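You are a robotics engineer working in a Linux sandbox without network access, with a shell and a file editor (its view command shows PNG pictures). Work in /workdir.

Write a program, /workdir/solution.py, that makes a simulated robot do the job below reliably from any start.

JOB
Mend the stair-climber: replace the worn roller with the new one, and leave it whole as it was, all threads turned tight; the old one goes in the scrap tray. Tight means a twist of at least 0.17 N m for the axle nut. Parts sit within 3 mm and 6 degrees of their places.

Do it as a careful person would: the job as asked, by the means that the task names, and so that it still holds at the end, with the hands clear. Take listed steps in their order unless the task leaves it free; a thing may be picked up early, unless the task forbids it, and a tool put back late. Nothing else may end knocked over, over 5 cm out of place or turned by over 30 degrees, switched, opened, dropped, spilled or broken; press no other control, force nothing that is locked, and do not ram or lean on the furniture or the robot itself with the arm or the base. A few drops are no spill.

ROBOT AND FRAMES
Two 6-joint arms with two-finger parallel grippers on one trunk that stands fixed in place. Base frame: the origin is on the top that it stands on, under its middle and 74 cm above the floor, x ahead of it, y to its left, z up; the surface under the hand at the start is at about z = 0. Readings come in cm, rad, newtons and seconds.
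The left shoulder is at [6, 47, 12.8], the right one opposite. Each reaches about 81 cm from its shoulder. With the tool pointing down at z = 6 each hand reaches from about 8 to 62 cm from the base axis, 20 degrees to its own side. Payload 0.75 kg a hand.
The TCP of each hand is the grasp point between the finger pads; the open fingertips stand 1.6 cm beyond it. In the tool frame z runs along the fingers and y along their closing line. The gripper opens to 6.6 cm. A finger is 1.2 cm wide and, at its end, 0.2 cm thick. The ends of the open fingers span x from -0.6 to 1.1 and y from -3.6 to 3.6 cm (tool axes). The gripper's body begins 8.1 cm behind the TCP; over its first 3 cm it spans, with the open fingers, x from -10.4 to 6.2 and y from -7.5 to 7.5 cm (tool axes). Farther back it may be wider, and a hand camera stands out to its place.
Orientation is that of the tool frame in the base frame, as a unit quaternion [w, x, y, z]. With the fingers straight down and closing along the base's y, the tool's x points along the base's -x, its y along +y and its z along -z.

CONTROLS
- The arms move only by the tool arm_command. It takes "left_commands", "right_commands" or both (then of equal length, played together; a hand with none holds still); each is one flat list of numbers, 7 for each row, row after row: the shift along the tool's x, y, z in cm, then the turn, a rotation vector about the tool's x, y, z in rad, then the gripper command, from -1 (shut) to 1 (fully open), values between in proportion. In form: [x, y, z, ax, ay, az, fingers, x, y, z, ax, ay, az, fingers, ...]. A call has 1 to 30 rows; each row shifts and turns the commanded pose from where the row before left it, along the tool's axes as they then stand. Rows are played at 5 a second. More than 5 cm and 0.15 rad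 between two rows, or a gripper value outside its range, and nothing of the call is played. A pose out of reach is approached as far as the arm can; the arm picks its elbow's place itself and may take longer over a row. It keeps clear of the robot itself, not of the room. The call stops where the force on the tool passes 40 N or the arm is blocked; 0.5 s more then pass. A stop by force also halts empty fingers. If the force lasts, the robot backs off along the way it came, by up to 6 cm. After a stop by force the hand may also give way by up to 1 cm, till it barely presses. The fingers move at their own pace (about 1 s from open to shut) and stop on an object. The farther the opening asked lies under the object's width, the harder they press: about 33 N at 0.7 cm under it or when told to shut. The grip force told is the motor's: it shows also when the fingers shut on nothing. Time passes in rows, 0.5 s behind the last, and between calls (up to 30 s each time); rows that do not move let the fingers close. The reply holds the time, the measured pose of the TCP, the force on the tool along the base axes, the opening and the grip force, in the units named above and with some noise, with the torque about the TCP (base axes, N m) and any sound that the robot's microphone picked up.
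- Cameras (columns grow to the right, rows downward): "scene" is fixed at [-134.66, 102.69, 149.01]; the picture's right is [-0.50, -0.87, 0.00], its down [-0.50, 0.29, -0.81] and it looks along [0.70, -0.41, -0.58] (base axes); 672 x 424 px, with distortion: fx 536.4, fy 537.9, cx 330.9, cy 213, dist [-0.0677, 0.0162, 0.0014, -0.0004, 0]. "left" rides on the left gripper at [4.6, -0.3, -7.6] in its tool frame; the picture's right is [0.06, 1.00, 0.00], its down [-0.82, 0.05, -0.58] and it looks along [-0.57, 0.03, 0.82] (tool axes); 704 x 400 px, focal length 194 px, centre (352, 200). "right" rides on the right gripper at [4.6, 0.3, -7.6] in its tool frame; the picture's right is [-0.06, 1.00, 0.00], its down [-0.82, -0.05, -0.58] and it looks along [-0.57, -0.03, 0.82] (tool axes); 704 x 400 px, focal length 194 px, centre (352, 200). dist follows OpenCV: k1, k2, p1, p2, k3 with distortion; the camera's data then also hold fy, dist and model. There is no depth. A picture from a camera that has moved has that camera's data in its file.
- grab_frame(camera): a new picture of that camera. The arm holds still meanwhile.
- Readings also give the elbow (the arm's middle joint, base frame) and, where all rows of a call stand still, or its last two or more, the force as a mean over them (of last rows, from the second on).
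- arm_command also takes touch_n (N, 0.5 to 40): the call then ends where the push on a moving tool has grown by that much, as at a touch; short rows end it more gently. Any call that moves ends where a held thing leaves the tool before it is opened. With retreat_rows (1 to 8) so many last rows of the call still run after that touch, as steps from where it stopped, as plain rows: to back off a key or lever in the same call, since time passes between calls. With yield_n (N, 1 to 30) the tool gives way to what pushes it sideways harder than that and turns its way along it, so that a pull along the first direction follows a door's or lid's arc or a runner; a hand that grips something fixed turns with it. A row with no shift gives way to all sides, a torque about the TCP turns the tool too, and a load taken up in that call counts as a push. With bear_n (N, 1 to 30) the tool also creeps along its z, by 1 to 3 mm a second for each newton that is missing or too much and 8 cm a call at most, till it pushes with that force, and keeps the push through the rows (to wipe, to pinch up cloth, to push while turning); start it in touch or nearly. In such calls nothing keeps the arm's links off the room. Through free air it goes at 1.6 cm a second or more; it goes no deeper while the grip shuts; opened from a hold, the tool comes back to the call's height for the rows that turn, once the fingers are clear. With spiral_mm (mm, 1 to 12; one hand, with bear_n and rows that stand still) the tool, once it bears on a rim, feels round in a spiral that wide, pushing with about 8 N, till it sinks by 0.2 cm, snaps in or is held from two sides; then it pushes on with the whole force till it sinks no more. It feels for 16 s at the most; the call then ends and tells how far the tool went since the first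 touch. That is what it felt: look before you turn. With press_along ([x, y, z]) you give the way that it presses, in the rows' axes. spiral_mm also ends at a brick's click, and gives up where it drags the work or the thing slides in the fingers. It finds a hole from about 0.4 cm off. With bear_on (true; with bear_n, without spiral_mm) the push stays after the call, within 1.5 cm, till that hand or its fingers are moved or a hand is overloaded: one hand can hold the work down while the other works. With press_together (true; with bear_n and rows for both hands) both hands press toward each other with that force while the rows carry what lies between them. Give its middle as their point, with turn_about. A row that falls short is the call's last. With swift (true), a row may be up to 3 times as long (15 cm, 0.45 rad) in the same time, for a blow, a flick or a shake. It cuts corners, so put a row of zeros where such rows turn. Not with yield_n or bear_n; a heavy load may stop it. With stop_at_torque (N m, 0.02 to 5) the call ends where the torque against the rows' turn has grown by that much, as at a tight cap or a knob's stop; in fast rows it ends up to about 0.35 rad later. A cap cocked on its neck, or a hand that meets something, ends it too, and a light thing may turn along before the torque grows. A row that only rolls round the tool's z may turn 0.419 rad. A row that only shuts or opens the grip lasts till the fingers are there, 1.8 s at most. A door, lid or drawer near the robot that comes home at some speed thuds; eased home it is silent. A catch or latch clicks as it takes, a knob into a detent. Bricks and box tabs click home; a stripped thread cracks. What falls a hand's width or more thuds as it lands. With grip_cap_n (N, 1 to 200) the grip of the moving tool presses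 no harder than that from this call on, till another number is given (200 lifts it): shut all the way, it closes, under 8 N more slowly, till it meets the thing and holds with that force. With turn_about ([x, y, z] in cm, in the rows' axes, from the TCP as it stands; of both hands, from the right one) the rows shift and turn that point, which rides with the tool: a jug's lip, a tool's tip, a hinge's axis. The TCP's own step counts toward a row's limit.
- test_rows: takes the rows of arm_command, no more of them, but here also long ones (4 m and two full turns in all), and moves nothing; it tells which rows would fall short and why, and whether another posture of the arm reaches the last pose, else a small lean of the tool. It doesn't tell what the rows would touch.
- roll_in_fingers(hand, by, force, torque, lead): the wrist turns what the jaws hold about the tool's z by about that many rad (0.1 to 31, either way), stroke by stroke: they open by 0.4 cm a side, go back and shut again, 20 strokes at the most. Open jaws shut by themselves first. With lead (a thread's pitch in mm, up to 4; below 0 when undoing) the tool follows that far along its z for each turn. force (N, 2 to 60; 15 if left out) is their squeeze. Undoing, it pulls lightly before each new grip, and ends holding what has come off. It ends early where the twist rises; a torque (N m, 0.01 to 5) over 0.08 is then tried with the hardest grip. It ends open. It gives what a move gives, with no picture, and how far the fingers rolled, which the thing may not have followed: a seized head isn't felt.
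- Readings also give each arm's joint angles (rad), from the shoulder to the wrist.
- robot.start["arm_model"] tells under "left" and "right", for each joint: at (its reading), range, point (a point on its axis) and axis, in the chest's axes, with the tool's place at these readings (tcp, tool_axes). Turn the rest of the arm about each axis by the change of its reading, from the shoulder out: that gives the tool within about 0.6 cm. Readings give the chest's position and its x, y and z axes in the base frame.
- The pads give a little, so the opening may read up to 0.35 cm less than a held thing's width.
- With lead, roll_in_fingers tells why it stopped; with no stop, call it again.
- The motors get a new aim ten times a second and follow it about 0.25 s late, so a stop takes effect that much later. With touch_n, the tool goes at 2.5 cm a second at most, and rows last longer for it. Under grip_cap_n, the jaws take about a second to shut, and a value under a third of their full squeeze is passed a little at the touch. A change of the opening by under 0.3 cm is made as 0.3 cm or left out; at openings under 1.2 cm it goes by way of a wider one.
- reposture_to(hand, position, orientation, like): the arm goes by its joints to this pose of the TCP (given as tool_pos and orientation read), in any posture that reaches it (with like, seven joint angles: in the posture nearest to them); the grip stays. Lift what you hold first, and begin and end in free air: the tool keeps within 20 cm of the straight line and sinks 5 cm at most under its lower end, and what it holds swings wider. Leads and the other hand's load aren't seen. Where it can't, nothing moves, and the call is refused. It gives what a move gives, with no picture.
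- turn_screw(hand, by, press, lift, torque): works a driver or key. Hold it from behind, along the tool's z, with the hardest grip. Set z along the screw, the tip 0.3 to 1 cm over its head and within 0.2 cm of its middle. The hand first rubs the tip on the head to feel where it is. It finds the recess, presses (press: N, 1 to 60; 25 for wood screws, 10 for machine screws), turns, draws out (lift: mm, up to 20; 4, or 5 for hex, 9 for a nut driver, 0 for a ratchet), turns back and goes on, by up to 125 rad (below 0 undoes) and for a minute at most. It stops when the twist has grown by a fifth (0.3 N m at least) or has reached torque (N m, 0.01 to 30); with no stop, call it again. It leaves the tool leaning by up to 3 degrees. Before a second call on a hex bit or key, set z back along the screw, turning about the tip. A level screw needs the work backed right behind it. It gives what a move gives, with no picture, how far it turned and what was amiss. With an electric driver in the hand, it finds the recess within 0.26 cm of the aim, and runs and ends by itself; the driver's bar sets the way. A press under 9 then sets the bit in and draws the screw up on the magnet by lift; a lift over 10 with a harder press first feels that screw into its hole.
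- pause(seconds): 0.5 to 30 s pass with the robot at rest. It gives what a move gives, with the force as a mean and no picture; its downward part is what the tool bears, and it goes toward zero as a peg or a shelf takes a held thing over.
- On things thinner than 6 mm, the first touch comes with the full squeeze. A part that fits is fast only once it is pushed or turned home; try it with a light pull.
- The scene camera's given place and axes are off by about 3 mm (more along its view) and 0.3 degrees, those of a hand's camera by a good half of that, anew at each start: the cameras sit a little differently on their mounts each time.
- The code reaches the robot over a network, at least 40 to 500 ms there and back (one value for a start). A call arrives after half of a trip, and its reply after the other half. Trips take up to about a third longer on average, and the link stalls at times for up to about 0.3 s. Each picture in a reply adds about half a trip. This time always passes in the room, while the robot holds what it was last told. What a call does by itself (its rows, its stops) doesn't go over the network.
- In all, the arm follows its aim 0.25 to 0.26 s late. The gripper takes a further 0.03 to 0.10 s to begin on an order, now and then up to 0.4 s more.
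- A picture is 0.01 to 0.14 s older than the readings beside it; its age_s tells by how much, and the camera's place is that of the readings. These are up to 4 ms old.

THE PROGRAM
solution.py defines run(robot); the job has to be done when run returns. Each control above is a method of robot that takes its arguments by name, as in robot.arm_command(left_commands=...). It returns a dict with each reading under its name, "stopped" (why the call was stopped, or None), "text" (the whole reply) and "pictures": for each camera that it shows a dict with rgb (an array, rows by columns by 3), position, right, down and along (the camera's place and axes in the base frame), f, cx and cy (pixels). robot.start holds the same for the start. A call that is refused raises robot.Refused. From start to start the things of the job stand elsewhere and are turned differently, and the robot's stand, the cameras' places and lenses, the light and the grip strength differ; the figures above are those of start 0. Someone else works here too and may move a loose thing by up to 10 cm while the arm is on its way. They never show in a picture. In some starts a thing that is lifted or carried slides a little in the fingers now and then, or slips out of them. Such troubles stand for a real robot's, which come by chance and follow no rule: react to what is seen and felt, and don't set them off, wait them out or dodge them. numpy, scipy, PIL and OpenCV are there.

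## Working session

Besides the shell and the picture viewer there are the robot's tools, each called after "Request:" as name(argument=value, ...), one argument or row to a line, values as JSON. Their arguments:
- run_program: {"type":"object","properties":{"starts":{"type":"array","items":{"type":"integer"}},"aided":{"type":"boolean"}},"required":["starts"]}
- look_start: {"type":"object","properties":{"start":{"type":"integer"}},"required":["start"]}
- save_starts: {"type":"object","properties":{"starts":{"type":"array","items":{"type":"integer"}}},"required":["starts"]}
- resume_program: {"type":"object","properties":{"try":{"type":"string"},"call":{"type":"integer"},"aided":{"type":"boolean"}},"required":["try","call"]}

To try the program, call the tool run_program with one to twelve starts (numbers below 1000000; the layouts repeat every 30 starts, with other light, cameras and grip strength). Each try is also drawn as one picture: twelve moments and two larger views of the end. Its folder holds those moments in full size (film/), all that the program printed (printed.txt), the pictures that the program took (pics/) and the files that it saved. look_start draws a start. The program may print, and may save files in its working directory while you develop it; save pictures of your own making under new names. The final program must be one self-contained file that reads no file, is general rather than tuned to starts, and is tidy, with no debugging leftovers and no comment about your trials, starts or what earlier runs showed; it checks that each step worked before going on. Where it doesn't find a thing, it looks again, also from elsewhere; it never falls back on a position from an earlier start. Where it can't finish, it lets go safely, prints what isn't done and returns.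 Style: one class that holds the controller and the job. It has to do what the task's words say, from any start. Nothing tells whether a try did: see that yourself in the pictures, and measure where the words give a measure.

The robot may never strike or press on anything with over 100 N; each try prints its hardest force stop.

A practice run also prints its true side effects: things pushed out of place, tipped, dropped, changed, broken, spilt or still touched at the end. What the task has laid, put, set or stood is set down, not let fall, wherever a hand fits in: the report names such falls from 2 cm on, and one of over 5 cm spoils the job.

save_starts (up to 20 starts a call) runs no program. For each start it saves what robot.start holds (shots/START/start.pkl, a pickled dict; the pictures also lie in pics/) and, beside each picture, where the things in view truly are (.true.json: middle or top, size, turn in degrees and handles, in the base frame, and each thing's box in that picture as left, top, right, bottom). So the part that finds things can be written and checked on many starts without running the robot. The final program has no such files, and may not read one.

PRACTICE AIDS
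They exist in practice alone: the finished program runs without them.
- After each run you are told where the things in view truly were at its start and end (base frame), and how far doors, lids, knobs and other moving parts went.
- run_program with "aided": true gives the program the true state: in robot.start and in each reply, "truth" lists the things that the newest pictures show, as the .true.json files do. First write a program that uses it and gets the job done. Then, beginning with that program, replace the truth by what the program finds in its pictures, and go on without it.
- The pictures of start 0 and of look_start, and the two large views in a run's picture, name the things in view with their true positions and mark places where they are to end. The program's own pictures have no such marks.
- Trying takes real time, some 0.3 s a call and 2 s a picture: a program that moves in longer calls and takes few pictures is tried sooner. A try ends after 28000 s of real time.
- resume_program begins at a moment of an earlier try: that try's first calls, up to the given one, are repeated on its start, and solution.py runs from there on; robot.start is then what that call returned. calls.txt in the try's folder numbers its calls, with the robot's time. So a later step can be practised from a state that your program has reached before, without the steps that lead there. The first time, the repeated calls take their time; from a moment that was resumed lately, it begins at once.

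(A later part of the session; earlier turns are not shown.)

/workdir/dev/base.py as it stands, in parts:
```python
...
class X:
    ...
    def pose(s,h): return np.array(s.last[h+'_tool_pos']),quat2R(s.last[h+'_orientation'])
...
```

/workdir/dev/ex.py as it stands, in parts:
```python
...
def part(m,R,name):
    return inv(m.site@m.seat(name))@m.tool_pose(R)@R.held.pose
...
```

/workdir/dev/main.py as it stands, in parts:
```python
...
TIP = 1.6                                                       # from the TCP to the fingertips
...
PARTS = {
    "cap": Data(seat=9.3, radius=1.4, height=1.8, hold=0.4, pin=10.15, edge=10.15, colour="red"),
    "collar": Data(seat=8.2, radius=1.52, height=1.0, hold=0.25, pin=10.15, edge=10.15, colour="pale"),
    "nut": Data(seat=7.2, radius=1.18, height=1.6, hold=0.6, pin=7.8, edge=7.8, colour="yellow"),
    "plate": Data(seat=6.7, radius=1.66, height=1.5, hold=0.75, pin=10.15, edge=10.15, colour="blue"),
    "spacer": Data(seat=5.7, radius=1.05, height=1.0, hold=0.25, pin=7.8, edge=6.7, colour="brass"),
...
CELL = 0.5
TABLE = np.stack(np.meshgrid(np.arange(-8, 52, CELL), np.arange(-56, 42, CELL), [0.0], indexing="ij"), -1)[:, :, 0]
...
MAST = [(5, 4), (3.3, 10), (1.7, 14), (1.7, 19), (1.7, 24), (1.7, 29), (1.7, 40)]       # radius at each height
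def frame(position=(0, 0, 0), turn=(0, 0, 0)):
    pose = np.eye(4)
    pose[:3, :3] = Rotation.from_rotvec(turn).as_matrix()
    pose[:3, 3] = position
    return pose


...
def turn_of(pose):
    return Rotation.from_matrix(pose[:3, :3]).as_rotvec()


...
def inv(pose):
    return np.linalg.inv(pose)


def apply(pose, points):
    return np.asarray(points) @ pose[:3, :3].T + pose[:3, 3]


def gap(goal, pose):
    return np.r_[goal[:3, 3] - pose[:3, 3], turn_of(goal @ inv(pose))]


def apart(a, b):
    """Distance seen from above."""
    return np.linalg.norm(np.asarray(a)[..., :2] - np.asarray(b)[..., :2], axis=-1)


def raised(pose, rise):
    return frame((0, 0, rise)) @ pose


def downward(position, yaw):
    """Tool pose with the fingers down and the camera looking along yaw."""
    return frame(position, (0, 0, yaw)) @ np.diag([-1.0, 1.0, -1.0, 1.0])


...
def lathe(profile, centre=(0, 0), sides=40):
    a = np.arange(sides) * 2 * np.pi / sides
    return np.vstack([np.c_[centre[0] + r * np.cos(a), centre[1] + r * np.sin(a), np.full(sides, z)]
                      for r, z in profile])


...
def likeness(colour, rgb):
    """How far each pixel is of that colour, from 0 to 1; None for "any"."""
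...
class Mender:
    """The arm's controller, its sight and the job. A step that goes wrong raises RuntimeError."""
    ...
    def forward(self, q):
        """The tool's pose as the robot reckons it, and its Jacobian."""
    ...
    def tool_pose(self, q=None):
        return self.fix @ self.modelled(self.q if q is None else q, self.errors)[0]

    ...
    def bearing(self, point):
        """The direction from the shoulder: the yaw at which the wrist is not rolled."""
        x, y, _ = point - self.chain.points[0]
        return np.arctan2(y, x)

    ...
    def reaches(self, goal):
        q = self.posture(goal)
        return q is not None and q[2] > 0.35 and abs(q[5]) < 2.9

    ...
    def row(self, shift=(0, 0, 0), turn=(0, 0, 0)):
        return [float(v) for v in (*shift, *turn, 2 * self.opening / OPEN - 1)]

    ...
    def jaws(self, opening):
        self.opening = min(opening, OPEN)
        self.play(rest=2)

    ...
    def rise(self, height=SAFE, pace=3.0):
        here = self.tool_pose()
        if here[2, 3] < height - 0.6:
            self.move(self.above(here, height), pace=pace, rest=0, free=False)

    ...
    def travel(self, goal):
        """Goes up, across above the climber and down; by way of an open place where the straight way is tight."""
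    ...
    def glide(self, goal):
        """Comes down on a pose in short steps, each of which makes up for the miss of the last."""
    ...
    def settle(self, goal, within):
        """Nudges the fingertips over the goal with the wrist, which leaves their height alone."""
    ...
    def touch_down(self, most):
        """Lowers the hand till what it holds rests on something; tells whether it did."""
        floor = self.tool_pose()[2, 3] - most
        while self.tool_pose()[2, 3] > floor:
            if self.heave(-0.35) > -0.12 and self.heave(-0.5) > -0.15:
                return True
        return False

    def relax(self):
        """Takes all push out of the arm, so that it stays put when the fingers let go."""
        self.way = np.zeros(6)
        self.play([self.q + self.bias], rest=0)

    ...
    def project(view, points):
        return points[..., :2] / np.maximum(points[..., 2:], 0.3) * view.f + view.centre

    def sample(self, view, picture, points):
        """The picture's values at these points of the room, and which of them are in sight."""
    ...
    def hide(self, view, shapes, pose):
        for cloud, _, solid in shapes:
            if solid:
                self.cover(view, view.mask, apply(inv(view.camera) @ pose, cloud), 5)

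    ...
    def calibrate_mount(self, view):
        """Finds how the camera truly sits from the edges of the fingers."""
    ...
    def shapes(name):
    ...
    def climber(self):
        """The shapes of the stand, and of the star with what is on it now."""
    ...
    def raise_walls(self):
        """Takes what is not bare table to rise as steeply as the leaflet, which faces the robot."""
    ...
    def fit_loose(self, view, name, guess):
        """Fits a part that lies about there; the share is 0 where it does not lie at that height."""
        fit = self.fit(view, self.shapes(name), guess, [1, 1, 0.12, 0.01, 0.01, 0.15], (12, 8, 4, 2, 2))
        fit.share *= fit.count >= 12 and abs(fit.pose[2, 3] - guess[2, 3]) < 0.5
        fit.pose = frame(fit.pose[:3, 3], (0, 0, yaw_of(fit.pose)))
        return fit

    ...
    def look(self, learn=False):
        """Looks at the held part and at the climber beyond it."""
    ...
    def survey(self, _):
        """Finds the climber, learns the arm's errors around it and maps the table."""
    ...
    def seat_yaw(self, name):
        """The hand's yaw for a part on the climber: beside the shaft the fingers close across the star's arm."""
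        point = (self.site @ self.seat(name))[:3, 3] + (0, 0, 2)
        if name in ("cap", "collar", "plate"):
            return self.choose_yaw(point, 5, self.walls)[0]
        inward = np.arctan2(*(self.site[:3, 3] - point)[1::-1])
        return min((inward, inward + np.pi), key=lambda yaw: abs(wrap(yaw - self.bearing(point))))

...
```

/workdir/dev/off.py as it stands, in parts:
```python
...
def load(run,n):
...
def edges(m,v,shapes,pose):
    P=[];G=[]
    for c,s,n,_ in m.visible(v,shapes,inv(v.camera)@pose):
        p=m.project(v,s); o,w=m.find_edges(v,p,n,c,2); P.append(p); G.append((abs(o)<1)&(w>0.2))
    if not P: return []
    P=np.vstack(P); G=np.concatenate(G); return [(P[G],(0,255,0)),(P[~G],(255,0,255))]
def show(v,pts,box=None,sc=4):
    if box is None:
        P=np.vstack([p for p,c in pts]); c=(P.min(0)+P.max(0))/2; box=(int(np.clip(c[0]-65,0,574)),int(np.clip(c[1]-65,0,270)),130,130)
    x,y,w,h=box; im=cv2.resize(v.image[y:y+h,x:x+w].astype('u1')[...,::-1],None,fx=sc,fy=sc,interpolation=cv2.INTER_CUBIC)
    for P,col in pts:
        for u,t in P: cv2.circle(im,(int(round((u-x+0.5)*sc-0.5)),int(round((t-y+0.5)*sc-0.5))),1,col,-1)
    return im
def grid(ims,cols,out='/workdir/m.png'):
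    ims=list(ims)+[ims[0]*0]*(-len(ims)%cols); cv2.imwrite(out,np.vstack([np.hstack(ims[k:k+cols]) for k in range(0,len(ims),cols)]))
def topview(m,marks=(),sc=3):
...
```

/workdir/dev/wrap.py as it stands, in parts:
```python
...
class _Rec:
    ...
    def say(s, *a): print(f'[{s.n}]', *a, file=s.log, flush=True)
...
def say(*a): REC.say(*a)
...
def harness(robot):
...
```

```bash
cd /workdir/dev; cat > t25.py <<'E'
from off import *
import re
for d in sorted(glob.glob('/workdir/runs/02[13]_*')):
    run=d.split('/')[-1]; fs=sorted(glob.glob(d+'/v/*.pkl'))
    m,v,D=load(run,int(fs[3][-8:-4]))
    g=gap(m.mount,m.given_mount); out=[]
    for f in fs[3:40:4]:
        m,v,D=load(run,int(f[-8:-4]))
        ok=m.calibrate_mount(v); out.append((v.width,gap(m.mount,m.given_mount)[2]*10))
    print(run[-2:],(g[:3]*10).round(1),np.degrees(g[3:]).round(2),' '.join(f'{w:.1f}:{z:.1f}' for w,z in out))
E
python t25.py
```

```text
12 [ 0.  -1.  -1.9] [ 0.04  0.02 -0.13] 6.6:-1.7 6.6:-1.8 2.6:2.8 4.6:0.7 3.9:0.5 2.4:1.1 2.3:-2.5 3.8:2.9 2.3:1.3 3.2:2.9
13 [ 0.9  1.7 -0.8] [-0.35  0.04 -0.08] 6.6:-0.7 6.6:-0.9 2.7:2.7 4.5:2.2 3.9:1.0 2.4:0.4 2.3:3.6 3.8:1.4 2.4:3.2 3.3:5.3
14 [ 1.4 -1.3  0.5] [-0.19  0.05  0.06] 6.6:0.5 6.6:0.5 2.7:4.0 4.5:0.3 3.9:2.4 2.3:-1.0 2.4:-0.5 3.9:4.0 2.4:2.5 3.2:3.3
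17 [-0.6  0.7 -0.3] [-0.37 -0.03  0.09] 6.6:-0.3 6.6:-0.3 2.6:3.8 4.5:1.7 3.9:1.3 2.3:2.4 2.4:1.1 3.9:3.3 2.4:2.9 3.2:1.9
18 [ 3.3  0.3 -2.6] [-0.44  0.08  0.18] 6.6:-2.6 6.6:-2.6 2.7:3.2 4.5:1.0 3.9:-0.0 3.9:0.4 3.5:-0.4 2.3:3.5 3.8:1.1 3.5:0.6
19 [ 0.2 -1.7 -0.8] [-0.03  0.05  0.08] 6.6:-0.8 6.6:-0.9 2.7:2.5 4.5:1.4 3.9:0.7 2.3:2.4 2.4:-0.9 3.9:3.3 2.3:2.5 3.2:3.1
20 [ 1.4  0.4 -1.6] [-0.06  0.07  0.07] 6.6:-1.4 6.6:-1.6 2.7:3.7 4.5:1.6 3.9:0.5 2.4:2.3 2.3:3.3 3.8:1.2 2.3:0.7 3.3:4.5
21 [ 2.  -1.7 -2.1] [-0.12  0.1   0.05] 6.6:-2.1 6.6:-2.1 2.7:1.3 4.6:0.2 3.9:-0.3 2.4:0.5 2.3:0.9 3.8:2.1 2.3:0.9 3.3:3.3
22 [ 0.1 -0.2 -1.5] [-0.13 -0.04 -0.07] 6.6:-1.4 6.6:-1.5 2.7:3.2 4.6:1.7 3.9:-0.5 2.3:2.0 2.3:-1.5 3.8:2.4 2.3:3.0 3.2:5.7
23 [-1.2  0.5  3.2] [-0.35 -0.08  0.1 ] 6.6:3.3 6.6:3.1 2.7:6.2 4.6:4.9 3.8:3.9 2.3:4.8 2.4:2.3 3.9:5.4 2.3:3.8 3.2:6.1
24 [ 1.  -1.1 -3.1] [-0.09  0.08  0.13] 6.6:-3.0 6.6:-3.2 2.7:0.8 4.6:0.1 3.8:-1.4 2.4:0.6 2.4:-2.7 3.8:1.5 2.4:-0.4 3.3:3.7
25 [-0.8 -1.4  0.7] [-0.04 -0.04  0.07] 6.6:0.8 6.6:0.6 2.6:4.7 4.5:0.5 3.9:2.0 2.3:2.8 2.4:-0.2 3.9:4.2 2.4:3.1 3.2:4.0
10 [-0.4  1.6  1.4] [-0.4  -0.05 -0.11] 6.6:1.4 6.6:1.4 2.7:4.8 4.6:3.6 3.9:2.6 3.9:3.3 6.6:1.3 3.9:3.7 2.3:4.7 2.3:3.9
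16 [ 0.7 -1.2  1.1] [-0.03  0.09 -0.03] 6.6:1.0 6.6:1.0 2.7:4.8 4.6:2.4 3.9:2.8 2.3:0.4 2.4:1.1 3.9:4.9 2.3:4.0 3.2:4.0
26 [ 2.4  0.6 -3.5] [-0.24  0.13 -0.04] 6.6:-3.2 6.6:-3.4 2.6:2.9 4.5:0.5 3.9:-0.4 2.3:2.0 2.4:10.0 3.9:1.7 2.3:3.0 3.2:2.6
27 [-0.7 -2.5 -0.9] [-0.08 -0.02  0.24] 6.6:-0.9 6.6:-0.9 2.7:3.1 4.6:1.7 3.9:-0.0 2.3:1.0 2.3:-3.6 3.8:3.3 2.3:2.1 3.2:3.8
28 [-1.9  0.4  4.3] [-0.17 -0.04  0.01] 6.6:4.2 6.6:4.2 2.6:8.7 4.5:7.7 6.5:-0.5 6.5:-0.5 6.5:4.5 6.6:4.2 6.6:4.3 6.6:4.2
29 [ 0.   1.1 -2.3] [-0.29 -0.03 -0.02] 6.6:-2.4 6.6:-2.6 2.7:2.9 4.5:0.3 3.9:-1.0 2.3:1.4 2.3:1.7 3.9:1.2 2.3:2.0 3.2:3.6
31 [-0.2 -1.  -0.5] [-0.17 -0.07  0.14] 6.6:-0.6 6.6:-0.6 2.7:3.1 4.5:1.8 3.9:1.1 2.3:0.2 2.3:2.8 3.8:0.9 2.3:1.8 3.3:4.5
33 [-1.2  0.2 -0.5] [-0.15  0.08 -0.1 ] 6.6:-0.5 6.6:-0.5 2.7:2.4 4.6:1.2 3.8:1.1 2.3:1.6 2.4:-2.1 3.9:0.9 2.4:3.1 3.2:4.0
38 [ 0.1  0.4 -2.2] [-0.29  0.07  0.05] 6.6:-2.1 6.6:-2.2 2.6:3.1 4.5:0.3 3.9:-0.8 2.4:2.8 2.4:-1.7 3.9:2.8 2.3:1.9 3.2:1.6
39 [-2.   0.5  3.2] [-0.22 -0.06 -0.14] 6.6:3.2 6.6:3.1 2.7:6.3 4.6:5.8 3.8:4.2 2.3:5.3 2.3:3.7 3.8:6.8 2.3:4.2 3.2:6.9
41 [ 2.3 -0.2 -2.9] [-0.17  0.15  0.18] 6.6:-2.9 6.6:-3.0 6.6:-3.0 6.6:-2.8 6.6:-2.9 6.6:-3.0 6.6:-3.0 6.6:-2.9 6.6:-2.9 6.6:-3.0
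45 [-0.3 -0.7  2.5] [-0.14  0.1   0.03] 6.6:2.5 6.6:2.4 2.6:5.0 4.6:4.1 3.9:3.0 2.3:4.2 2.4:2.1 3.9:6.1 2.3:5.0 3.2:4.2
```

```bash
cd /workdir; awk -F'[][]' '$2>=75 && $2<=100' runs/023_start10/raw.txt | cut -c1-200; echo; awk -F'[][]' '$2>=136 && $2<=149' runs/023_start10/raw.txt | cut -c1-200
```

```text
[75] 111.1 jaws<straddle<unmount tip [  4.67 -12.46   3.19] ax [-1.8  0.3] j6 0.68 lag [ -1 -22 -12   3  10  -3] F [1.2, 1.1, -5.0] Tz -0.01 w 3.86
[76] 112.8 move<rise<travel tip [  4.49 -12.66  12.88] ax [-2.1 -0.1] j6 0.69 lag [ -2 -17 -26  -3  15  -4] F [1.1, 0.3, -6.6] Tz 0.0 w 3.86
[77] 116.3 move<travel<straddle tip [ 5.32 -0.07 10.99] ax [0.4 0.2] j6 -0.08 lag [ 2 -6  8  2 -7 -4] F [3.9, 7.8, 3.8] Tz 0.0 w 3.86
[78]    fit sight 0.87 419 d [-0.4  0.  -0.1] [ 0.3 -0.   0.1]
[79] 118.5 move<glide<straddle tip [5.12 0.14 8.36] ax [-0.3 -0.2] j6 -0.08 lag [ 1 10  6  4  0  2] F [1.1, 2.5, 4.4] Tz 0.03 w 3.86
[80] 119.6 glide<straddle<unmount tip [ 5.02 -0.01  7.86] ax [-0.5 -0.5] j6 -0.08 lag [ 0  3 10  1 -9  2] F [3.0, 4.0, 3.0] Tz 0.03 w 3.86
[81] 120.5 snap<snap<look tip [ 5.03 -0.01  7.82] ax [-0.5 -0.5] j6 -0.08 lag [ 0  2 10  1 -8  2] F [1.5, 3.6, 3.5] Tz 0.07 w 3.86
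[82]    fit sight 0.80 351 d [-0.3  0.2  0.2] [ 0.2  0.1 -0.1]
[83] 121.9 settle<straddle<unmount tip [ 5.15 -0.01  7.47] ax [-0.2 -0.6] j6 -0.08 lag [ 1  2 -1 -4  3  2] F [1.5, 4.0, 3.1] Tz 0.05 w 3.86
[84] 124.0 move<rise<recover tip [ 5.2  -0.1  13.26] ax [ 0.  -1.1] j6 -0.07 lag [ -1 -19  -7   4   3  -2] F [-2.6, -4.1, -6.0] Tz 0.0 w 3.86
[85] 125.5 jaws<on_pin<take_off tip [ 5.21 -0.14 13.42] ax [ 0.1 -1.1] j6 -0.07 lag [ -1 -19  -2   6  -3  -2] F [-2.5, -4.9, -4.8] Tz 0.03 w 6.55
[86] 128.8 move<travel<on_pin tip [ 5.11  0.01 12.76] ax [-0.1 -0.2] j6 0.98 lag [ -2 -20   6   6  -5   1] F [8.1, 13.7, 4.0] Tz 0.06 w 6.55
[87]    fit sight 0.83 285 d [ 0.4  1.1 -0.4] [0.2 0.1 0. ]
[87]    fit <genexpr> 0.93 52 d [-0.3  0.1  1.4] [ 0.  -0.7 -0. ]
[87]    fit <genexpr> 0.95 54 d [-0.7  0.  -0.8] [-0.4 -1.8  0.1]
[87]    fit <genexpr> 0.93 53 d [-0.9  0.2 -2.9] [ 0.1 -3.7 -0.2]
[88] 130.8 jaws<straddle<unmount tip [ 4.99 -0.08 12.75] ax [-0.1 -0.5] j6 0.98 lag [ -2 -19   3   4  -4   1] F [6.9, 14.8, 4.3] Tz -0.01 w 3.86
[89] 131.9 move<rise<travel tip [ 4.94 -0.12 13.68] ax [-0.1 -0.4] j6 0.98 lag [ -2 -15  -5   4  -1   1] F [-4.1, -7.6, -4.8] Tz 0.0 w 3.86
[90] 135.4 move<travel<straddle tip [ 5.18 -0.12  9.88] ax [-0.2 -0.5] j6 -0.08 lag [ -1 -21   0  -1   0  -3] F [8.6, 14.6, 2.1] Tz -0.03 w 3.86
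[91]    fit sight 0.78 330 d [-0.4  0.4 -0.1] [ 0.6  0.2 -0. ]
[92] 137.1 move<glide<straddle tip [4.99 0.13 8.52] ax [-0.4 -0.3] j6 -0.08 lag [ -3 -27   7   3  -6  -2] F [8.0, 15.8, 1.9] Tz -0.01 w 3.86
[93] 138.2 glide<straddle<unmount tip [ 5.14 -0.05  7.83] ax [-0.1 -0.2] j6 -0.08 lag [ -2 -28  -2   3   1   0] F [10.1, 17.2, 1.5] Tz 0.08 w 3.86
[94] 139.1 snap<snap<look tip [ 5.15 -0.06  7.84] ax [-0.1 -0.2] j6 -0.08 lag [ -2 -28  -2   3   1   0] F [9.8, 17.1, 1.1] Tz 0.03 w 3.86
[95]    fit sight 0.68 271 d [-0.2 -0.4  0.1] [ 0. -0.  0.]
[96] 140.6 jaws<stroke<unscrew tip [ 5.18 -0.03  7.87] ax [-0.  -0.2] j6 -0.08 lag [ -2 -27  -3   4   1   0] F [3.7, 7.8, -0.9] Tz 0.0 w 3.36
[97] 143.1 roll<stroke<unscrew tip [ 5.24 -0.02  7.86] ax [-0.   0.1] j6 2.84 lag [ -1 -24  -7   2   9   6] F [8.5, 15.2, 1.6] Tz 0.05 w 3.36
[98] 144.4 jaws<stroke<unscrew tip [ 5.2  -0.05  7.75] ax [-0.1  0.1] j6 2.85 lag [ -1 -24 -12   1  12  -2] F [8.1, 15.0, -0.3] Tz 0.01 w 2.33
[99] 147.4 roll<stroke<unscrew tip [ 5.07 -0.05  7.89] ax [-0.1 -0.1] j6 -1.86 lag [ -3 -23  -9   3   6 -19] F [2.5, 5.6, -0.2] Tz -0.07 w 2.33
[100] 148.8 jaws<stroke<unscrew tip [ 5.12 -0.09  7.94] ax [-0.1 -0. ] j6 -1.88 lag [ -2 -21  -9   3   5  -3] F [2.7, 4.6, -2.4] Tz 0.01 w 3.42

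[136] 214.7 jaws<straddle<unmount tip [ 5.3  -0.1  12.75] ax [ 0.8 -0.2] j6 0.99 lag [-1 10 -4  5  7 -5] F [-0.8, -3.0, 1.4] Tz -0.02 w 3.86
[137] 215.8 move<rise<travel tip [ 5.27 -0.1  13.27] ax [ 0.7 -0.3] j6 0.99 lag [ -1   9 -16   5  11  -5] F [-8.7, -14.6, -5.2] Tz 0.0 w 3.86
[138] 219.4 move<travel<straddle tip [ 5.02 -0.04  9.83] ax [-0.6 -0.2] j6 -0.08 lag [ -2 -28  -5   2   6  -2] F [10.0, 18.9, 1.5] Tz -0.03 w 3.86
[139]    fit sight 0.75 316 d [-0.5  0.2 -0.1] [ 0.3  0.1 -0. ]
[140] 221.1 move<glide<straddle tip [5.26 0.05 8.87] ax [ 0.  -0.1] j6 -0.08 lag [ -3 -30   9   4  -3   4] F [8.5, 15.8, 2.0] Tz 0.05 w 3.86
[141] 222.2 glide<straddle<unmount tip [ 5.22 -0.18  8.11] ax [ 0.  -0.3] j6 -0.08 lag [ -3 -30  -1   6   2   2] F [9.7, 16.7, 1.0] Tz 0.01 w 3.86
[142] 223.3 glide<straddle<unmount tip [ 5.22 -0.17  8.13] ax [-0.  -0.2] j6 -0.07 lag [ -2 -27  -2   7  -3  -2] F [3.7, 5.4, -1.3] Tz 0.05 w 3.86
[143] 224.4 glide<straddle<unmount tip [5.23 0.05 8.14] ax [0.1 0.4] j6 -0.07 lag [ -2 -23  -4   6   2  -6] F [7.5, 12.1, 1.1] Tz -0.01 w 3.86
[144] 225.5 glide<straddle<unmount tip [5.26 0.07 8.16] ax [0.2 0.5] j6 -0.08 lag [ -2 -19  -6   4   9  -6] F [4.6, 7.3, -0.8] Tz -0.05 w 3.86
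[145] 226.6 glide<straddle<unmount tip [ 5.18 -0.12  8.25] ax [-0.1  0. ] j6 -0.08 lag [ -1 -14  -7   2   5  -5] F [-2.9, -5.4, -4.8] Tz 0.03 w 3.86
[146] 227.7 glide<straddle<unmount tip [ 5.19 -0.09  8.29] ax [-0.1  0.1] j6 -0.08 lag [ -1 -10  -7   0   0  -4] F [-2.8, -2.5, -2.1] Tz 0.0 w 3.86
[147] 228.8 glide<straddle<unmount tip [ 5.21 -0.05  8.31] ax [-0.   0.2] j6 -0.08 lag [ 0 -6 -7 -2 -1 -4] F [-4.8, -7.5, -2.7] Tz 0.04 w 3.86
[148] 229.9 glide<straddle<unmount tip [5.26 0.05 8.32] ax [0.1 0.4] j6 -0.08 lag [ 0 -1 -6 -3  1 -4] F [-5.5, -8.1, -2.1] Tz 0.03 w 3.86
[149] 232.0 move<rise<recover tip [ 5.39  0.02 13.96] ax [0.5 0.5] j6 -0.07 lag [ 0  3  7  3 -6 -6] F [-8.5, -15.0, -4.7] Tz 0.0 w 3.86
```

```bash
cd /workdir; sed -n '/STATE put_onroller/,$p' runs/023_start45/log.txt | cut -c1-420 | head -24; awk -F'[][]' '$2>=412 && $2<=430' runs/023_start45/raw.txt | cut -c1-200;  echo; sed -n '/STATE take_offworn/,$p' runs/023_start39/log.txt | cut -c1-220 | head -14; head -20 runs/023_start41/log.txt | cut -c1-200
```

```text
[387] STATE put_onroller real 1001 clock 598.0
[391]   X straddle (spacer,[ 9.69  2.84 -0.01],0.71,_) RuntimeError('the spacer is not where it was seen')
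[391]   X put_on (spacer,False) RuntimeError('the spacer is not where it was seen')
[392] recover () -> None 
[395] on_pin (spacer) -> None 
[399] locate (spacer) -> None 
[401]   ! arm_command {} ["right hand out of reach, approached as far as the arm can: row 17 (row 17: the arm would meet the robot's body; short by 0.9 cm and 0.0 rad)"]
[401]   X straddle (spacer,[ 5.2  -5.77 -0.01],0.02,_) RuntimeError('the arm fell short')
[401]   X put_on (spacer,True) RuntimeError('the arm fell short')
[402] recover () -> None 
[406] on_pin (spacer) -> None 
[410] locate (spacer) -> None 
[414]   ! arm_command {} ["right hand out of reach, approached as far as the arm can: row 1 (row 1: the arm would meet the robot's body; short by 0.6 cm and 0.0 rad)"]
[414]   X straddle (spacer,[ 5.3  -5.74  0.  ],1.58,_) RuntimeError('the arm fell short')
[414]   X put_on (spacer,True) RuntimeError('the arm fell short')
[415] recover () -> None 
[419] on_pin (spacer) -> None 
[423] locate (spacer) -> None 
[425]   ! arm_command {} ["right hand out of reach, approached as far as the arm can: row 7 (row 7: the arm would meet the robot's body; short by 0.5 cm and 0.0 rad)"]
[425]   X straddle (spacer,[ 5.28 -5.72  0.  ],1.59,_) RuntimeError('the arm fell short')
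[425]   X put_on (spacer,True) RuntimeError('the arm fell short')
[426] recover () -> None 
[430] on_pin (spacer) -> None 
[434] locate (spacer) -> None 
[412] 642.1 move<travel<straddle tip [-10.65   4.45   2.61] ax [ 0.4 -0.4] j6 0.01 lag [  6   0 -19  16   9   3] F [-0.6, 1.9, 4.3] Tz -0.04 w 3.59
[413]    fit fit_loose 0.88 66 d [-0.9 -0.   0.3] [ 0.1 -0.1  3. ]
[414] 643.2 move<glide<straddle tip [-10.65   4.43   2.57] ax [ 0.4 -0.3] j6 0.01 lag [  5 -11 -31  16  17  -1] F [-0.3, 0.9, 4.1] Tz -0.02 w 3.59
[415] 646.3 move<rise<recover tip [-10.64   4.1   12.41] ax [ 0.2 -1.8] j6 -0.00 lag [  7 -40 -53  12  25   4] F [0.8, 0.1, -6.1] Tz 0.02 w 3.59
[416] 648.6 jaws<on_pin<put_on tip [-10.6    4.1   12.45] ax [ 0.4 -1.8] j6 -0.00 lag [  7 -40 -52  16  23   4] F [0.1, -0.8, -1.5] Tz 0.02 w 6.59
[417] 649.6 move<rise<travel tip [-10.71   3.75  12.64] ax [ 0.3 -2.8] j6 -0.00 lag [  5 -33 -55  14  27   2] F [0.1, 0.4, -6.0] Tz 0.04 w 6.59
[418] 652.3 move<travel<on_pin tip [-2.42 -4.65 10.52] ax [-0.2 -0.7] j6 0.24 lag [  3  -9 -24  20  14  -2] F [-1.0, 0.5, 4.3] Tz 0.02 w 6.59
[419]    fit sight 0.79 465 d [-0.3  0.2  0.2] [-0.6  0.8  0.1]
[419]    fit <genexpr> 0.52 33 d [-0.4 -0.5 -1.3] [ 1.  -2.1  0.1]
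[419]    fit <genexpr> 0.39 26 d [0.6 0.4 2.4] [-1.5  0.9  0.1]
[419]    fit <genexpr> 0.38 26 d [0.4 0.1 0.2] [-1.   1.5 -0. ]
[419]    fit <genexpr> 0.34 24 d [0.2 0.2 2.3] [-1.8 -1.3 -0.2]
[419]    fit <genexpr> 0.29 21 d [ 0.2 -0.1  2.6] [ 2.4 -2.6 -0.2]
[419]    fit <genexpr> 0.32 23 d [ 0.1 -0.1 -0.7] [ 0.3 -0.4  0.1]
[420] 653.6 jaws<locate<put_on tip [-2.55 -4.8  10.38] ax [ 0.6 -0.1] j6 0.24 lag [  4 -10 -24  19  14  -2] F [-0.4, 0.7, 4.3] Tz 0.0 w 6.59
[421] 654.9 move<rise<travel tip [-2.58 -4.91 13.15] ax [ 0.5 -0.3] j6 0.24 lag [  3 -34 -45  19  27   1] F [0.0, 0.4, -6.2] Tz 0.02 w 6.59
[422] 657.2 move<travel<locate tip [-11.12   3.93  15.97] ax [-0.2 -0.9] j6 -0.01 lag [ 12  -5 -50  15  20   3] F [0.1, -10.5, -4.4] Tz -0.05 w 6.59
[423]    fit fit_loose 0.87 34 d [-0.9  1.5  0. ] [ 0.   0.  -0.1]
[424] 659.0 jaws<straddle<pick tip [-11.2    3.97  15.97] ax [-0.4 -0.9] j6 -0.02 lag [ 12  -6 -49  11  21  11] F [-0.1, -1.3, 0.9] Tz -0.03 w 3.59
[425] 661.0 move<travel<straddle tip [-11.25   4.23   2.79] ax [ 0.2 -0.1] j6 0.01 lag [  7 -19 -37  16  17   2] F [0.1, 1.3, 3.9] Tz 0.01 w 3.59
[426] 664.1 move<rise<recover tip [-11.34   4.16  12.43] ax [ 0.  -1.7] j6 0.01 lag [  6 -58 -44  13  17   3] F [1.1, 0.7, -6.2] Tz 0.07 w 3.59
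[427] 666.4 jaws<on_pin<put_on tip [-11.28   4.18  12.45] ax [ 0.3 -1.7] j6 0.01 lag [  6 -58 -44  17  17   4] F [0.0, -2.3, -1.1] Tz 0.02 w 6.59
[428] 667.4 move<rise<travel tip [-11.3    4.04  12.93] ax [ 0.2 -2.3] j6 0.01 lag [  6 -41 -51  16  23   3] F [0.7, -3.1, -4.4] Tz 0.1 w 6.59
[429] 670.1 move<travel<on_pin tip [-2.06 -4.7  10.5 ] ax [ 0.3 -0.8] j6 0.24 lag [ 11 -19 -28  24  14   6] F [-0.6, 0.5, 4.1] Tz -0.01 w 6.59
[430]    fit sight 0.79 448 d [-0.3  0.1  0. ] [-0.5  0.7  0.1]
[430]    fit <genexpr> 0.45 30 d [0.  0.  1.8] [-1.5  1.8  0.1]
[430]    fit <genexpr> 0.43 29 d [-0.2 -0.2 -0.8] [-0.4  1.9  0.1]
[430]    fit <genexpr> 0.42 29 d [ 0.5  0.2 -0.1] [ 1.8  0.4 -0. ]
[430]    fit <genexpr> 0.37 26 d [ 0.1 -0.2 -1.3] [ 0.3  2.8 -0.1]
[430]    fit <genexpr> 0.36 26 d [ 0.3 -0.1  0.1] [ 1.   1.7 -0.1]
[430]    fit <genexpr> 0.37 28 d [-0.1 -0.3  0.1] [ 0.7 -1.2 -0.1]

[361] STATE take_offworn real 1023 clock 616.0
[365]   X straddle (roller,[33.9  -3.69 -0.  ],-0.05,_) RuntimeError('the roller is not where it was seen')
[365]   X put_on (roller,False) RuntimeError('the roller is not where it was seen')
[366] recover () -> None 
[369] on_pin (roller) -> None 
[373] locate (roller) -> None 
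[374]   X straddle (roller,[37.42  4.96 -0.02],1.03,_) RuntimeError('a pose is out of reach')
[374]   X put_on (roller,True) RuntimeError('a pose is out of reach')
[374] recover () -> None 
[377] on_pin (roller) -> None 
[381] locate (roller) -> None 
[382]   X straddle (roller,[37.53  5.    0.  ],1.02,_) RuntimeError('a pose is out of reach')
[382]   X put_on (roller,True) RuntimeError('a pose is out of reach')
[382] recover () -> None 
[3] find_climber (_) -> True 
[5] find_climber (_) -> True 
[19] find_tray ((_,_,_,_)) -> True 
[34]   X locate (roller) RuntimeError('the roller is not to be seen')
[34]   X survey (False) RuntimeError('the roller is not to be seen')
[34] recover () -> None 
[36] find_climber (_) -> True 
[38] find_climber (_) -> True 
[52] find_tray ((_,_,_,_)) -> True 
[67]   X locate (roller) RuntimeError('the roller is not to be seen')
[67]   X survey (True) RuntimeError('the roller is not to be seen')
[67] recover () -> None 
[69] find_climber (_) -> True 
[71] find_climber (_) -> True 
[85] find_tray ((_,_,_,_)) -> True 
[100]   X locate (roller) RuntimeError('the roller is not to be seen')
[100]   X survey (True) RuntimeError('the roller is not to be seen')
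[100] recover () -> None 
[102] find_climber (_) -> True 
[104] find_climber (_) -> True 
```

```bash
cd /workdir/dev; ls ../runs/023_start41/v | head -40 | grep png | tr '\n' ' '; cat > t26.py <<'E'
from off import *
run='023_start41'; ims=[]
for f in sorted(glob.glob(f'/workdir/runs/{run}/v/*.pkl'))[:16]:
    n=int(f[-8:-4]); m,v,d=load(run,n)
    p=apply(inv(v.camera),[[30.7+0.3,-41.8,1.]]); uv=m.project(v,p)[0]
    print(n,uv,p[0,2].round(1),v.camera[:3,3])
    if n in (15,17,28,31) or 0:
        im=v.image.astype('u1')[...,::-1].copy(); cv2.circle(im,tuple(int(x) for x in uv),25,(255,0,255),1); ims.append(im)
m,v,d=load(run,31)
m.mast=m.walls=np.vstack([lathe([(r, z)], (-0.15 * z, 0), 16) for r, z in MAST]); m.raise_walls()
t=topview(m,[((30.7,-41.8),2.8,None)],3); c=np.zeros((400,704,3),'u1'); c[:t.shape[0],:t.shape[1]]=t
grid(ims[:3]+[c],2)
E
python t26.py
```

```text
0003.png 0005.png 0007.png 0009.png 0011.png 0013.png 0015.png 0017.png 0019.png 0022.png 0024.png 0026.png 0028.png 0030.png 0032.png 0034.png 0036.png 0038.png 0040.png 0042.png 3 [  49.47 -137.65] 18.0 [ 17.2  -12.62  33.42]
5 [  -7.49 -692.55] 7.4 [ 25.9  -14.63  26.61]
7 [ 861.52 -937.85] 5.3 [ 30.65 -14.98  22.86]
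9 [  68.16 -477.23] 7.7 [ 26.31 -21.46  22.97]
11 [15.42 47.  ] 17.4 [ 23.45 -12.53  23.07]
13 [191.31 239.93] 41.4 [10.12 -0.67 29.98]
15 [251.85 179.81] 37.4 [ 13.86 -21.78  33.99]
17 [277.09 107.03] 32.8 [ 22.45 -31.32  37.03]
19 [ 563.53 -134.67] 18.3 [ 19.77 -18.94  34.02]
22 [  52.03 -127.12] 18.4 [ 17.1  -12.87  33.86]
24 [250.92 178.74] 37.3 [ 14.13 -21.74  34.1 ]
26 [ 559.51 -135.7 ] 18.4 [ 19.69 -19.    34.01]
28 [191.31 240.72] 41.3 [10.35 -0.55 29.76]
30 [278.13 105.47] 32.7 [ 22.32 -31.38  36.91]
32 [ 368.47 -730.82] 8.7 [ 26.88 -12.59  32.04]
34 [  -1.17 -264.84] 14.0 [ 10.72 -16.84  31.66]Traceback (most recent call last):
  File "/workdir/dev/t26.py", line 9, in <module>
    m,v,d=load(run,31)
          ~~~~^^^^^^^^
  File "/workdir/dev/off.py", line 8, in load
    d=pickle.load(open(f'/workdir/runs/{run}/v/{n:04d}.pkl','rb')); v=Data(**d['view'])
                  ~~~~^^^^^^^^^^^^^^^^^^^^^^^^^^^^^^^^^^^^^^^^^^^
FileNotFoundError: [Errno 2] No such file or directory: '/workdir/runs/023_start41/v/0031.pkl'
```

```bash
cd /workdir/dev; sed -i 's/(15,17,28,31)/(13,15,17)/; s/load(run,31)/load(run,30)/' t26.py; python t26.py >/dev/null
```

```text
(no output)
```

View /workdir/m.png

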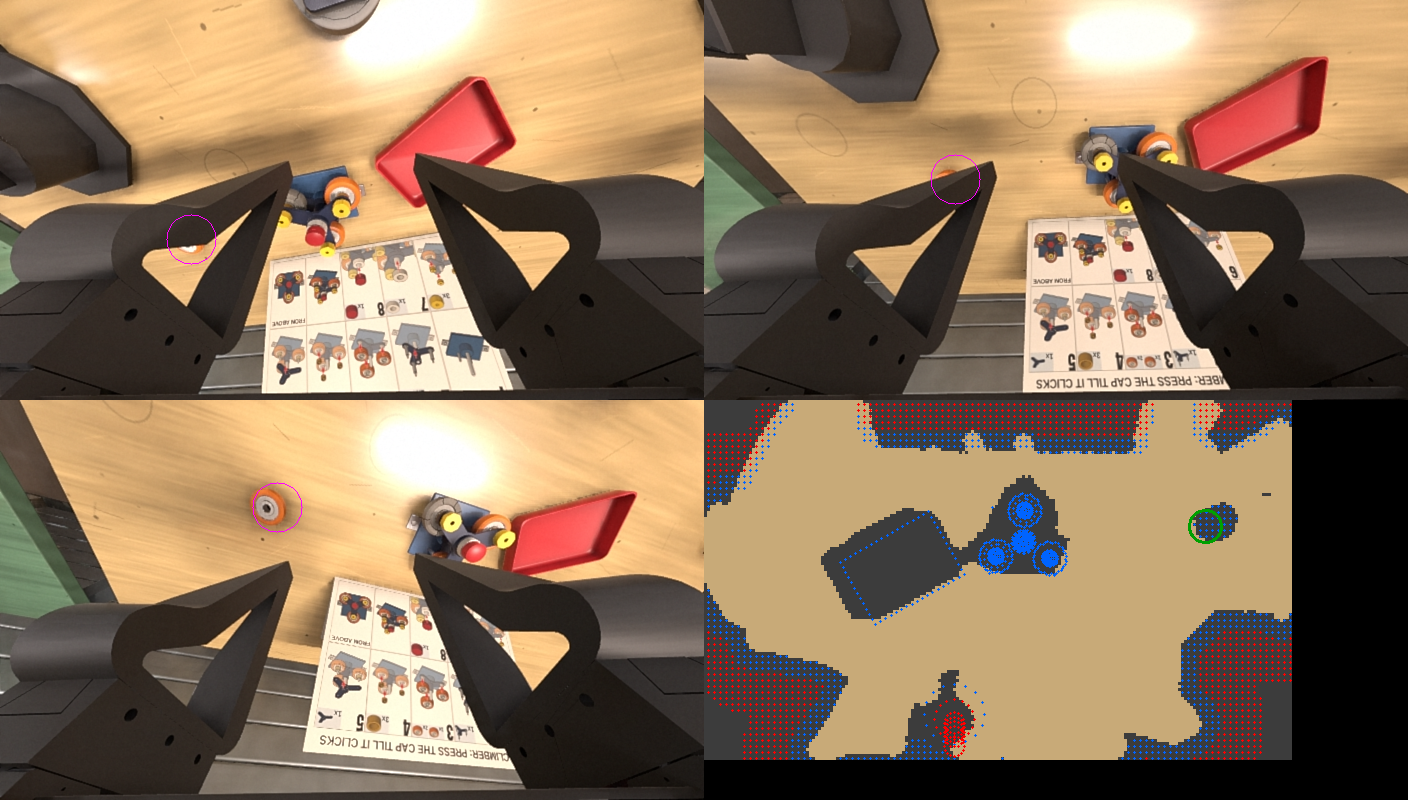

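```bash
cd /workdir/dev; cat > t27.py <<'E'
from off import *
run='023_start41'; ims=[]
m,v,d=load(run,30); name='roller'; part=PARTS[name]
m.hide(v, sum(m.climber(), []), m.site)
cells = np.dstack([cv2.resize(TABLE[..., k], None, fx=2, fy=2) for k in range(3)])
alike, seen = m.sample(v, likeness(part.colour, v.image), cells + (0, 0, 0.8 * part.height))
steps = np.arange(-20, 21) * CELL / 2
radii = np.hypot(steps, steps[:, None])
inner = (radii > 0.7 * part.radius) & (radii < 0.95 * part.radius)
outer = (radii > 1.2 * part.radius + 0.3) & (radii < 1.2 * part.radius + 1)
score = cv2.filter2D((alike * seen).astype(np.float32), -1, inner / inner.sum() - outer / outer.sum())
peaks = (score == ndimage.maximum_filter(score, 9)) & (score > 0.2)
for p,c in zip(cells[peaks],score[peaks]):
    around = abs(apart(TABLE, p) - part.radius - 1.5) < CELL
    f=m.fit_loose(v,name,frame(p)); print(p,c,m.bare[around].mean(),f.share,f.count,f.pose[:3,3])
    if p[1]<-35: ims.append(show(v,edges(m,v,m.shapes(name),f.pose),(240,80,56,56),8))
a=(likeness('orange',v.image)*255)[80:136,240:296]; ims.append(cv2.resize(np.dstack([a]*3).astype('u1'),None,fx=8,fy=8))
grid(ims,len(ims))
E
python t27.py
```

```text
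[20.12 -1.38  0.  ] 0.22741005 0.7570093457943925 0.0 7 [19.66 -1.77 -0.  ]
[22.62 22.38  0.  ] 0.21450402 0.6728971962616822 0.0 6 [21.38 24.01  0.03]
[22.88 37.88  0.  ] 0.20539191 0.9347826086956522 0.0 6 [23.21 37.98  0.  ]
[29.38  2.88  0.  ] 0.26342726 0.4205607476635514 0.0 2 [30.17  2.88  0.  ]
[ 31.38 -43.38   0.  ] 0.47982502 0.9906542056074766 0.632183908045977 55 [ 31.18 -43.21  -0.01]
[31.38  0.12  0.  ] 0.33280045 0.5981308411214953 0.0 7 [31.53 -0.78 -0.01]
[ 38.62 -17.12   0.  ] 0.24189168 0.719626168224299 0.0 4 [ 38.77 -17.01   0.  ]
[ 46.88 -11.38   0.  ] 0.22462149 0.17757009345794392 0.0 9 [ 46.57 -12.85  -0.02]
[ 48.88 -15.12   0.  ] 0.21480504 0.05063291139240506 0.2830188679245283 15 [ 49.58 -13.97   0.02]
[ 49.88 -17.62   0.  ] 0.28378803 0.0 0.0 9 [ 50.42 -18.36   0.  ]
[ 51.5  -24.88   0.  ] 0.22536243 0.0 0.0 8 [ 51.14 -25.06  -0.  ]
[ 51.5  -13.12   0.  ] 0.27840212 0.0 0.33962264150943394 18 [ 50.78 -13.64  -0.01]
[ 51.5  -11.62   0.  ] 0.20522512 0.0 0.33962264150943394 18 [ 50.9  -13.49  -0.02]
```

View /workdir/m.png

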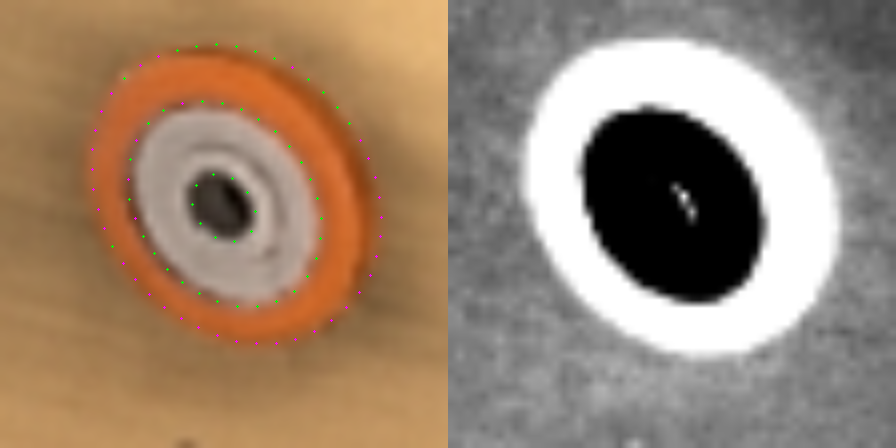

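```bash
cd /workdir/dev; cat > t28.py <<'E'
from off import *
def wood(im,mask):
    p=im[mask==0]; r,g,b=p.T
    k=(r>120)&(r<235)&(g>0.62*r)&(g<0.97*r)&(b>0.45*g)&(b<0.88*g)
    return np.median(p[k]/p[k][:,1:2],0),k.mean(),np.median(p[k][:,0])
out=[]
for d in sorted(glob.glob('/workdir/runs/02[123]_*')+glob.glob('/workdir/runs/019_*')):
    run=d.split('/')[-1]; fs=sorted(glob.glob(d+'/v/*.pkl'))
    W=[]
    for f in fs[:9]+fs[9:60:5]:
        m,v,D=load(run,int(f[-8:-4])); W.append(wood(v.image,v.mask))
    a=np.array([w[0] for w in W])[:,[0,2]]
    print(run[-2:],'first',a[0].round(3),round(W[0][1],2),W[0][2],'| survey',np.median(a[:9],0).round(3),a[:9].std(0).round(3),'| work',np.median(a[9:],0).round(3))
E
python t28.py
```

```text
t0 first [1.16 0.71] 0.28 206.0 | survey [1.16 0.71] [0. 0.] | work [1.16 0.7 ]
t1 first [1.16 0.67] 0.39 217.0 | survey [1.16 0.67] [0. 0.] | work [1.17 0.67]
16 first [1.19 0.8 ] 0.08 200.0 | survey [1.23 0.71] [0.05 0.07] | work [1.23 0.68]
t3 first [1.14 0.68] 0.43 203.0 | survey [1.14 0.68] [0. 0.] | work [1.14 0.68]
t8 first [1.16 0.72] 0.33 194.0 | survey [1.16 0.72] [0.01 0.  ] | work [1.17 0.71]
t9 first [1.2  0.65] 0.39 208.0 | survey [1.2  0.66] [0. 0.] | work [1.2  0.66]
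12 first [1.14 0.72] 0.43 203.0 | survey [1.14 0.72] [0. 0.] | work [1.14 0.72]
13 first [1.12 0.71] 0.34 213.0 | survey [1.12 0.71] [0. 0.] | work [1.11 0.71]
14 first [1.14 0.7 ] 0.49 184.0 | survey [1.14 0.7 ] [0. 0.] | work [1.14 0.7 ]
17 first [1.16 0.7 ] 0.32 209.0 | survey [1.15 0.7 ] [0.01 0.  ] | work [1.15 0.7 ]
18 first [1.18 0.69] 0.43 205.0 | survey [1.18 0.69] [0.01 0.01] | work [1.18 0.69]
19 first [1.16 0.73] 0.33 205.0 | survey [1.15 0.73] [0. 0.] | work [1.15 0.73]
20 first [1.11 0.71] 0.5 202.0 | survey [1.11 0.71] [0.   0.01] | work [1.11 0.71]
21 first [1.21 0.68] 0.42 181.0 | survey [1.21 0.69] [0. 0.] | work [1.21 0.69]
22 first [1.12 0.69] 0.37 139.0 | survey [1.12 0.7 ] [0. 0.] | work [1.12 0.7 ]
23 first [1.18 0.67] 0.37 214.0 | survey [1.18 0.67] [0. 0.] | work [1.18 0.67]
24 first [1.17 0.69] 0.4 179.0 | survey [1.16 0.7 ] [0. 0.] | work [1.17 0.7 ]
25 first [1.14 0.72] 0.36 192.0 | survey [1.14 0.72] [0.01 0.  ] | work [1.14 0.72]
10 first [1.21 0.68] 0.55 201.0 | survey [1.21 0.68] [0.   0.01] | work [1.22 0.68]
t2 first [1.16 0.7 ] 0.46 195.0 | survey [1.16 0.71] [0. 0.] | work [1.16 0.7 ]
t4 first [1.17 0.68] 0.25 213.0 | survey [1.17 0.68] [0.   0.01] | work [1.17 0.68]
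t5 first [1.21 0.67] 0.32 214.0 | survey [1.21 0.68] [0.01 0.01] | work [1.21 0.68]
t6 first [1.2  0.65] 0.6 189.0 | survey [1.2  0.65] [0.   0.01] | work [1.2  0.65]
t7 first [1.18 0.71] 0.35 211.0 | survey [1.17 0.71] [0. 0.] | work [1.18 0.71]
10 first [1.21 0.68] 0.55 201.0 | survey [1.21 0.68] [0.   0.01] | work [1.22 0.68]
16 first [1.19 0.79] 0.08 199.0 | survey [1.23 0.7 ] [0.05 0.07] | work [1.24 0.67]
26 first [1.18 0.71] 0.42 200.0 | survey [1.18 0.71] [0.01 0.  ] | work [1.18 0.71]
27 first [1.23 0.67] 0.56 198.0 | survey [1.23 0.67] [0. 0.] | work [1.23 0.67]
28 first [1.18 0.7 ] 0.12 198.0 | survey [1.2  0.68] [0.01 0.04] | work [1.2  0.69]
29 first [1.18 0.69] 0.35 187.0 | survey [1.17 0.7 ] [0. 0.] | work [1.17 0.69]
31 first [1.14 0.71] 0.47 214.0 | survey [1.14 0.71] [0. 0.] | work [1.14 0.71]
33 first [1.24 0.66] 0.55 198.0 | survey [1.24 0.66] [0. 0.] | work [1.24 0.66]
38 first [1.13 0.72] 0.37 192.0 | survey [1.14 0.73] [0. 0.] | work [1.13 0.73]
39 first [1.15 0.73] 0.29 221.0 | survey [1.15 0.73] [0. 0.] | work [1.15 0.73]
41 first [1.27 0.67] 0.16 205.0 | survey [1.27 0.67] [0. 0.] | work [1.27 0.67]
45 first [1.18 0.7 ] 0.34 194.0 | survey [1.18 0.69] [0. 0.] | work [1.18 0.7 ]
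```

```bash
cd /workdir/dev
cat > e10.py <<'E'


def run(robot):
    R = harness(robot); m = Mender(R)
    m.survey(False)
    top = m.site[:3, 3] + (0, 0, 11.1 + TIP)
    out = []
    for k in range(2):
        goal = downward(top, m.seat_yaw("cap") + 1.2 * k) @ frame((-0.23, 0, 0))
        m.jaws(0.4); m.travel(raised(goal, 1.6)); m.look(); m.glide(raised(goal, 0.7)); m.look(); m.settle(goal, 0.1)
        ok = m.touch_down(1.4); m.look(); z1 = apply(m.tool_pose(), (0, 0, TIP))[2]; F = m.reading['right_wrist_force'][2]
        m.relax(); m.look(); z2 = apply(m.tool_pose(), (0, 0, TIP))[2]
        out.append((ok, round(z1 - 11.1, 2), round(z2 - 11.1, 2), F)); m.rise(16)
    print('mount z', gap(m.mount, m.given_mount)[2].round(2), out)
    m.jaws(3.6); m.travel(downward((14, -14, 18), 1.3))
    here = m.forward(m.command)[0]; res = []
    def test(pose):
        step = inv(here) @ pose
        r = robot.test_rows(right_commands=m.row(step[:3, 3], turn_of(step)))
        return r
    for p in ((5.3, -5.8, 1.9), (14, -14, 1.9)):
        r = test(downward(p, 1.58)); say(r.keys(), r['text'], {k: v for k, v in r.items() if k != 'text'})
    if abs(m.site[0, 3] - 16.5) < 2 and gap(m.mount, m.given_mount)[2] > 0.37:
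        rng = np.random.default_rng(0)
        for k in range(260):
            a, d = rng.uniform(-2.0, 1.0), rng.uniform(6.3, 12); p = np.array([d * np.cos(a), d * np.sin(a), 0.3])
            lean = rng.choice([0, 0, -0.2, 0.2, -0.4, 0.4]); yaw = m.bearing(p) + rng.uniform(-2.7, 2.7)
            pose = downward(p, yaw) @ frame(turn=(0, -lean, 0)) @ frame((0, 0, -TIP))
            room = m.room(pose, 3.6, m.mast)
            if room < 0.4 or room > 5 or not m.reaches(pose): continue
            res.append((p, yaw, lean, room, pose, test(pose)['text']))
        _pk.dump(res, open('tests.pkl', 'wb'))
E
cd ..; cat dev/main.py dev/wrap.py dev/e10.py > solution.py
```

```text
(no output)
```

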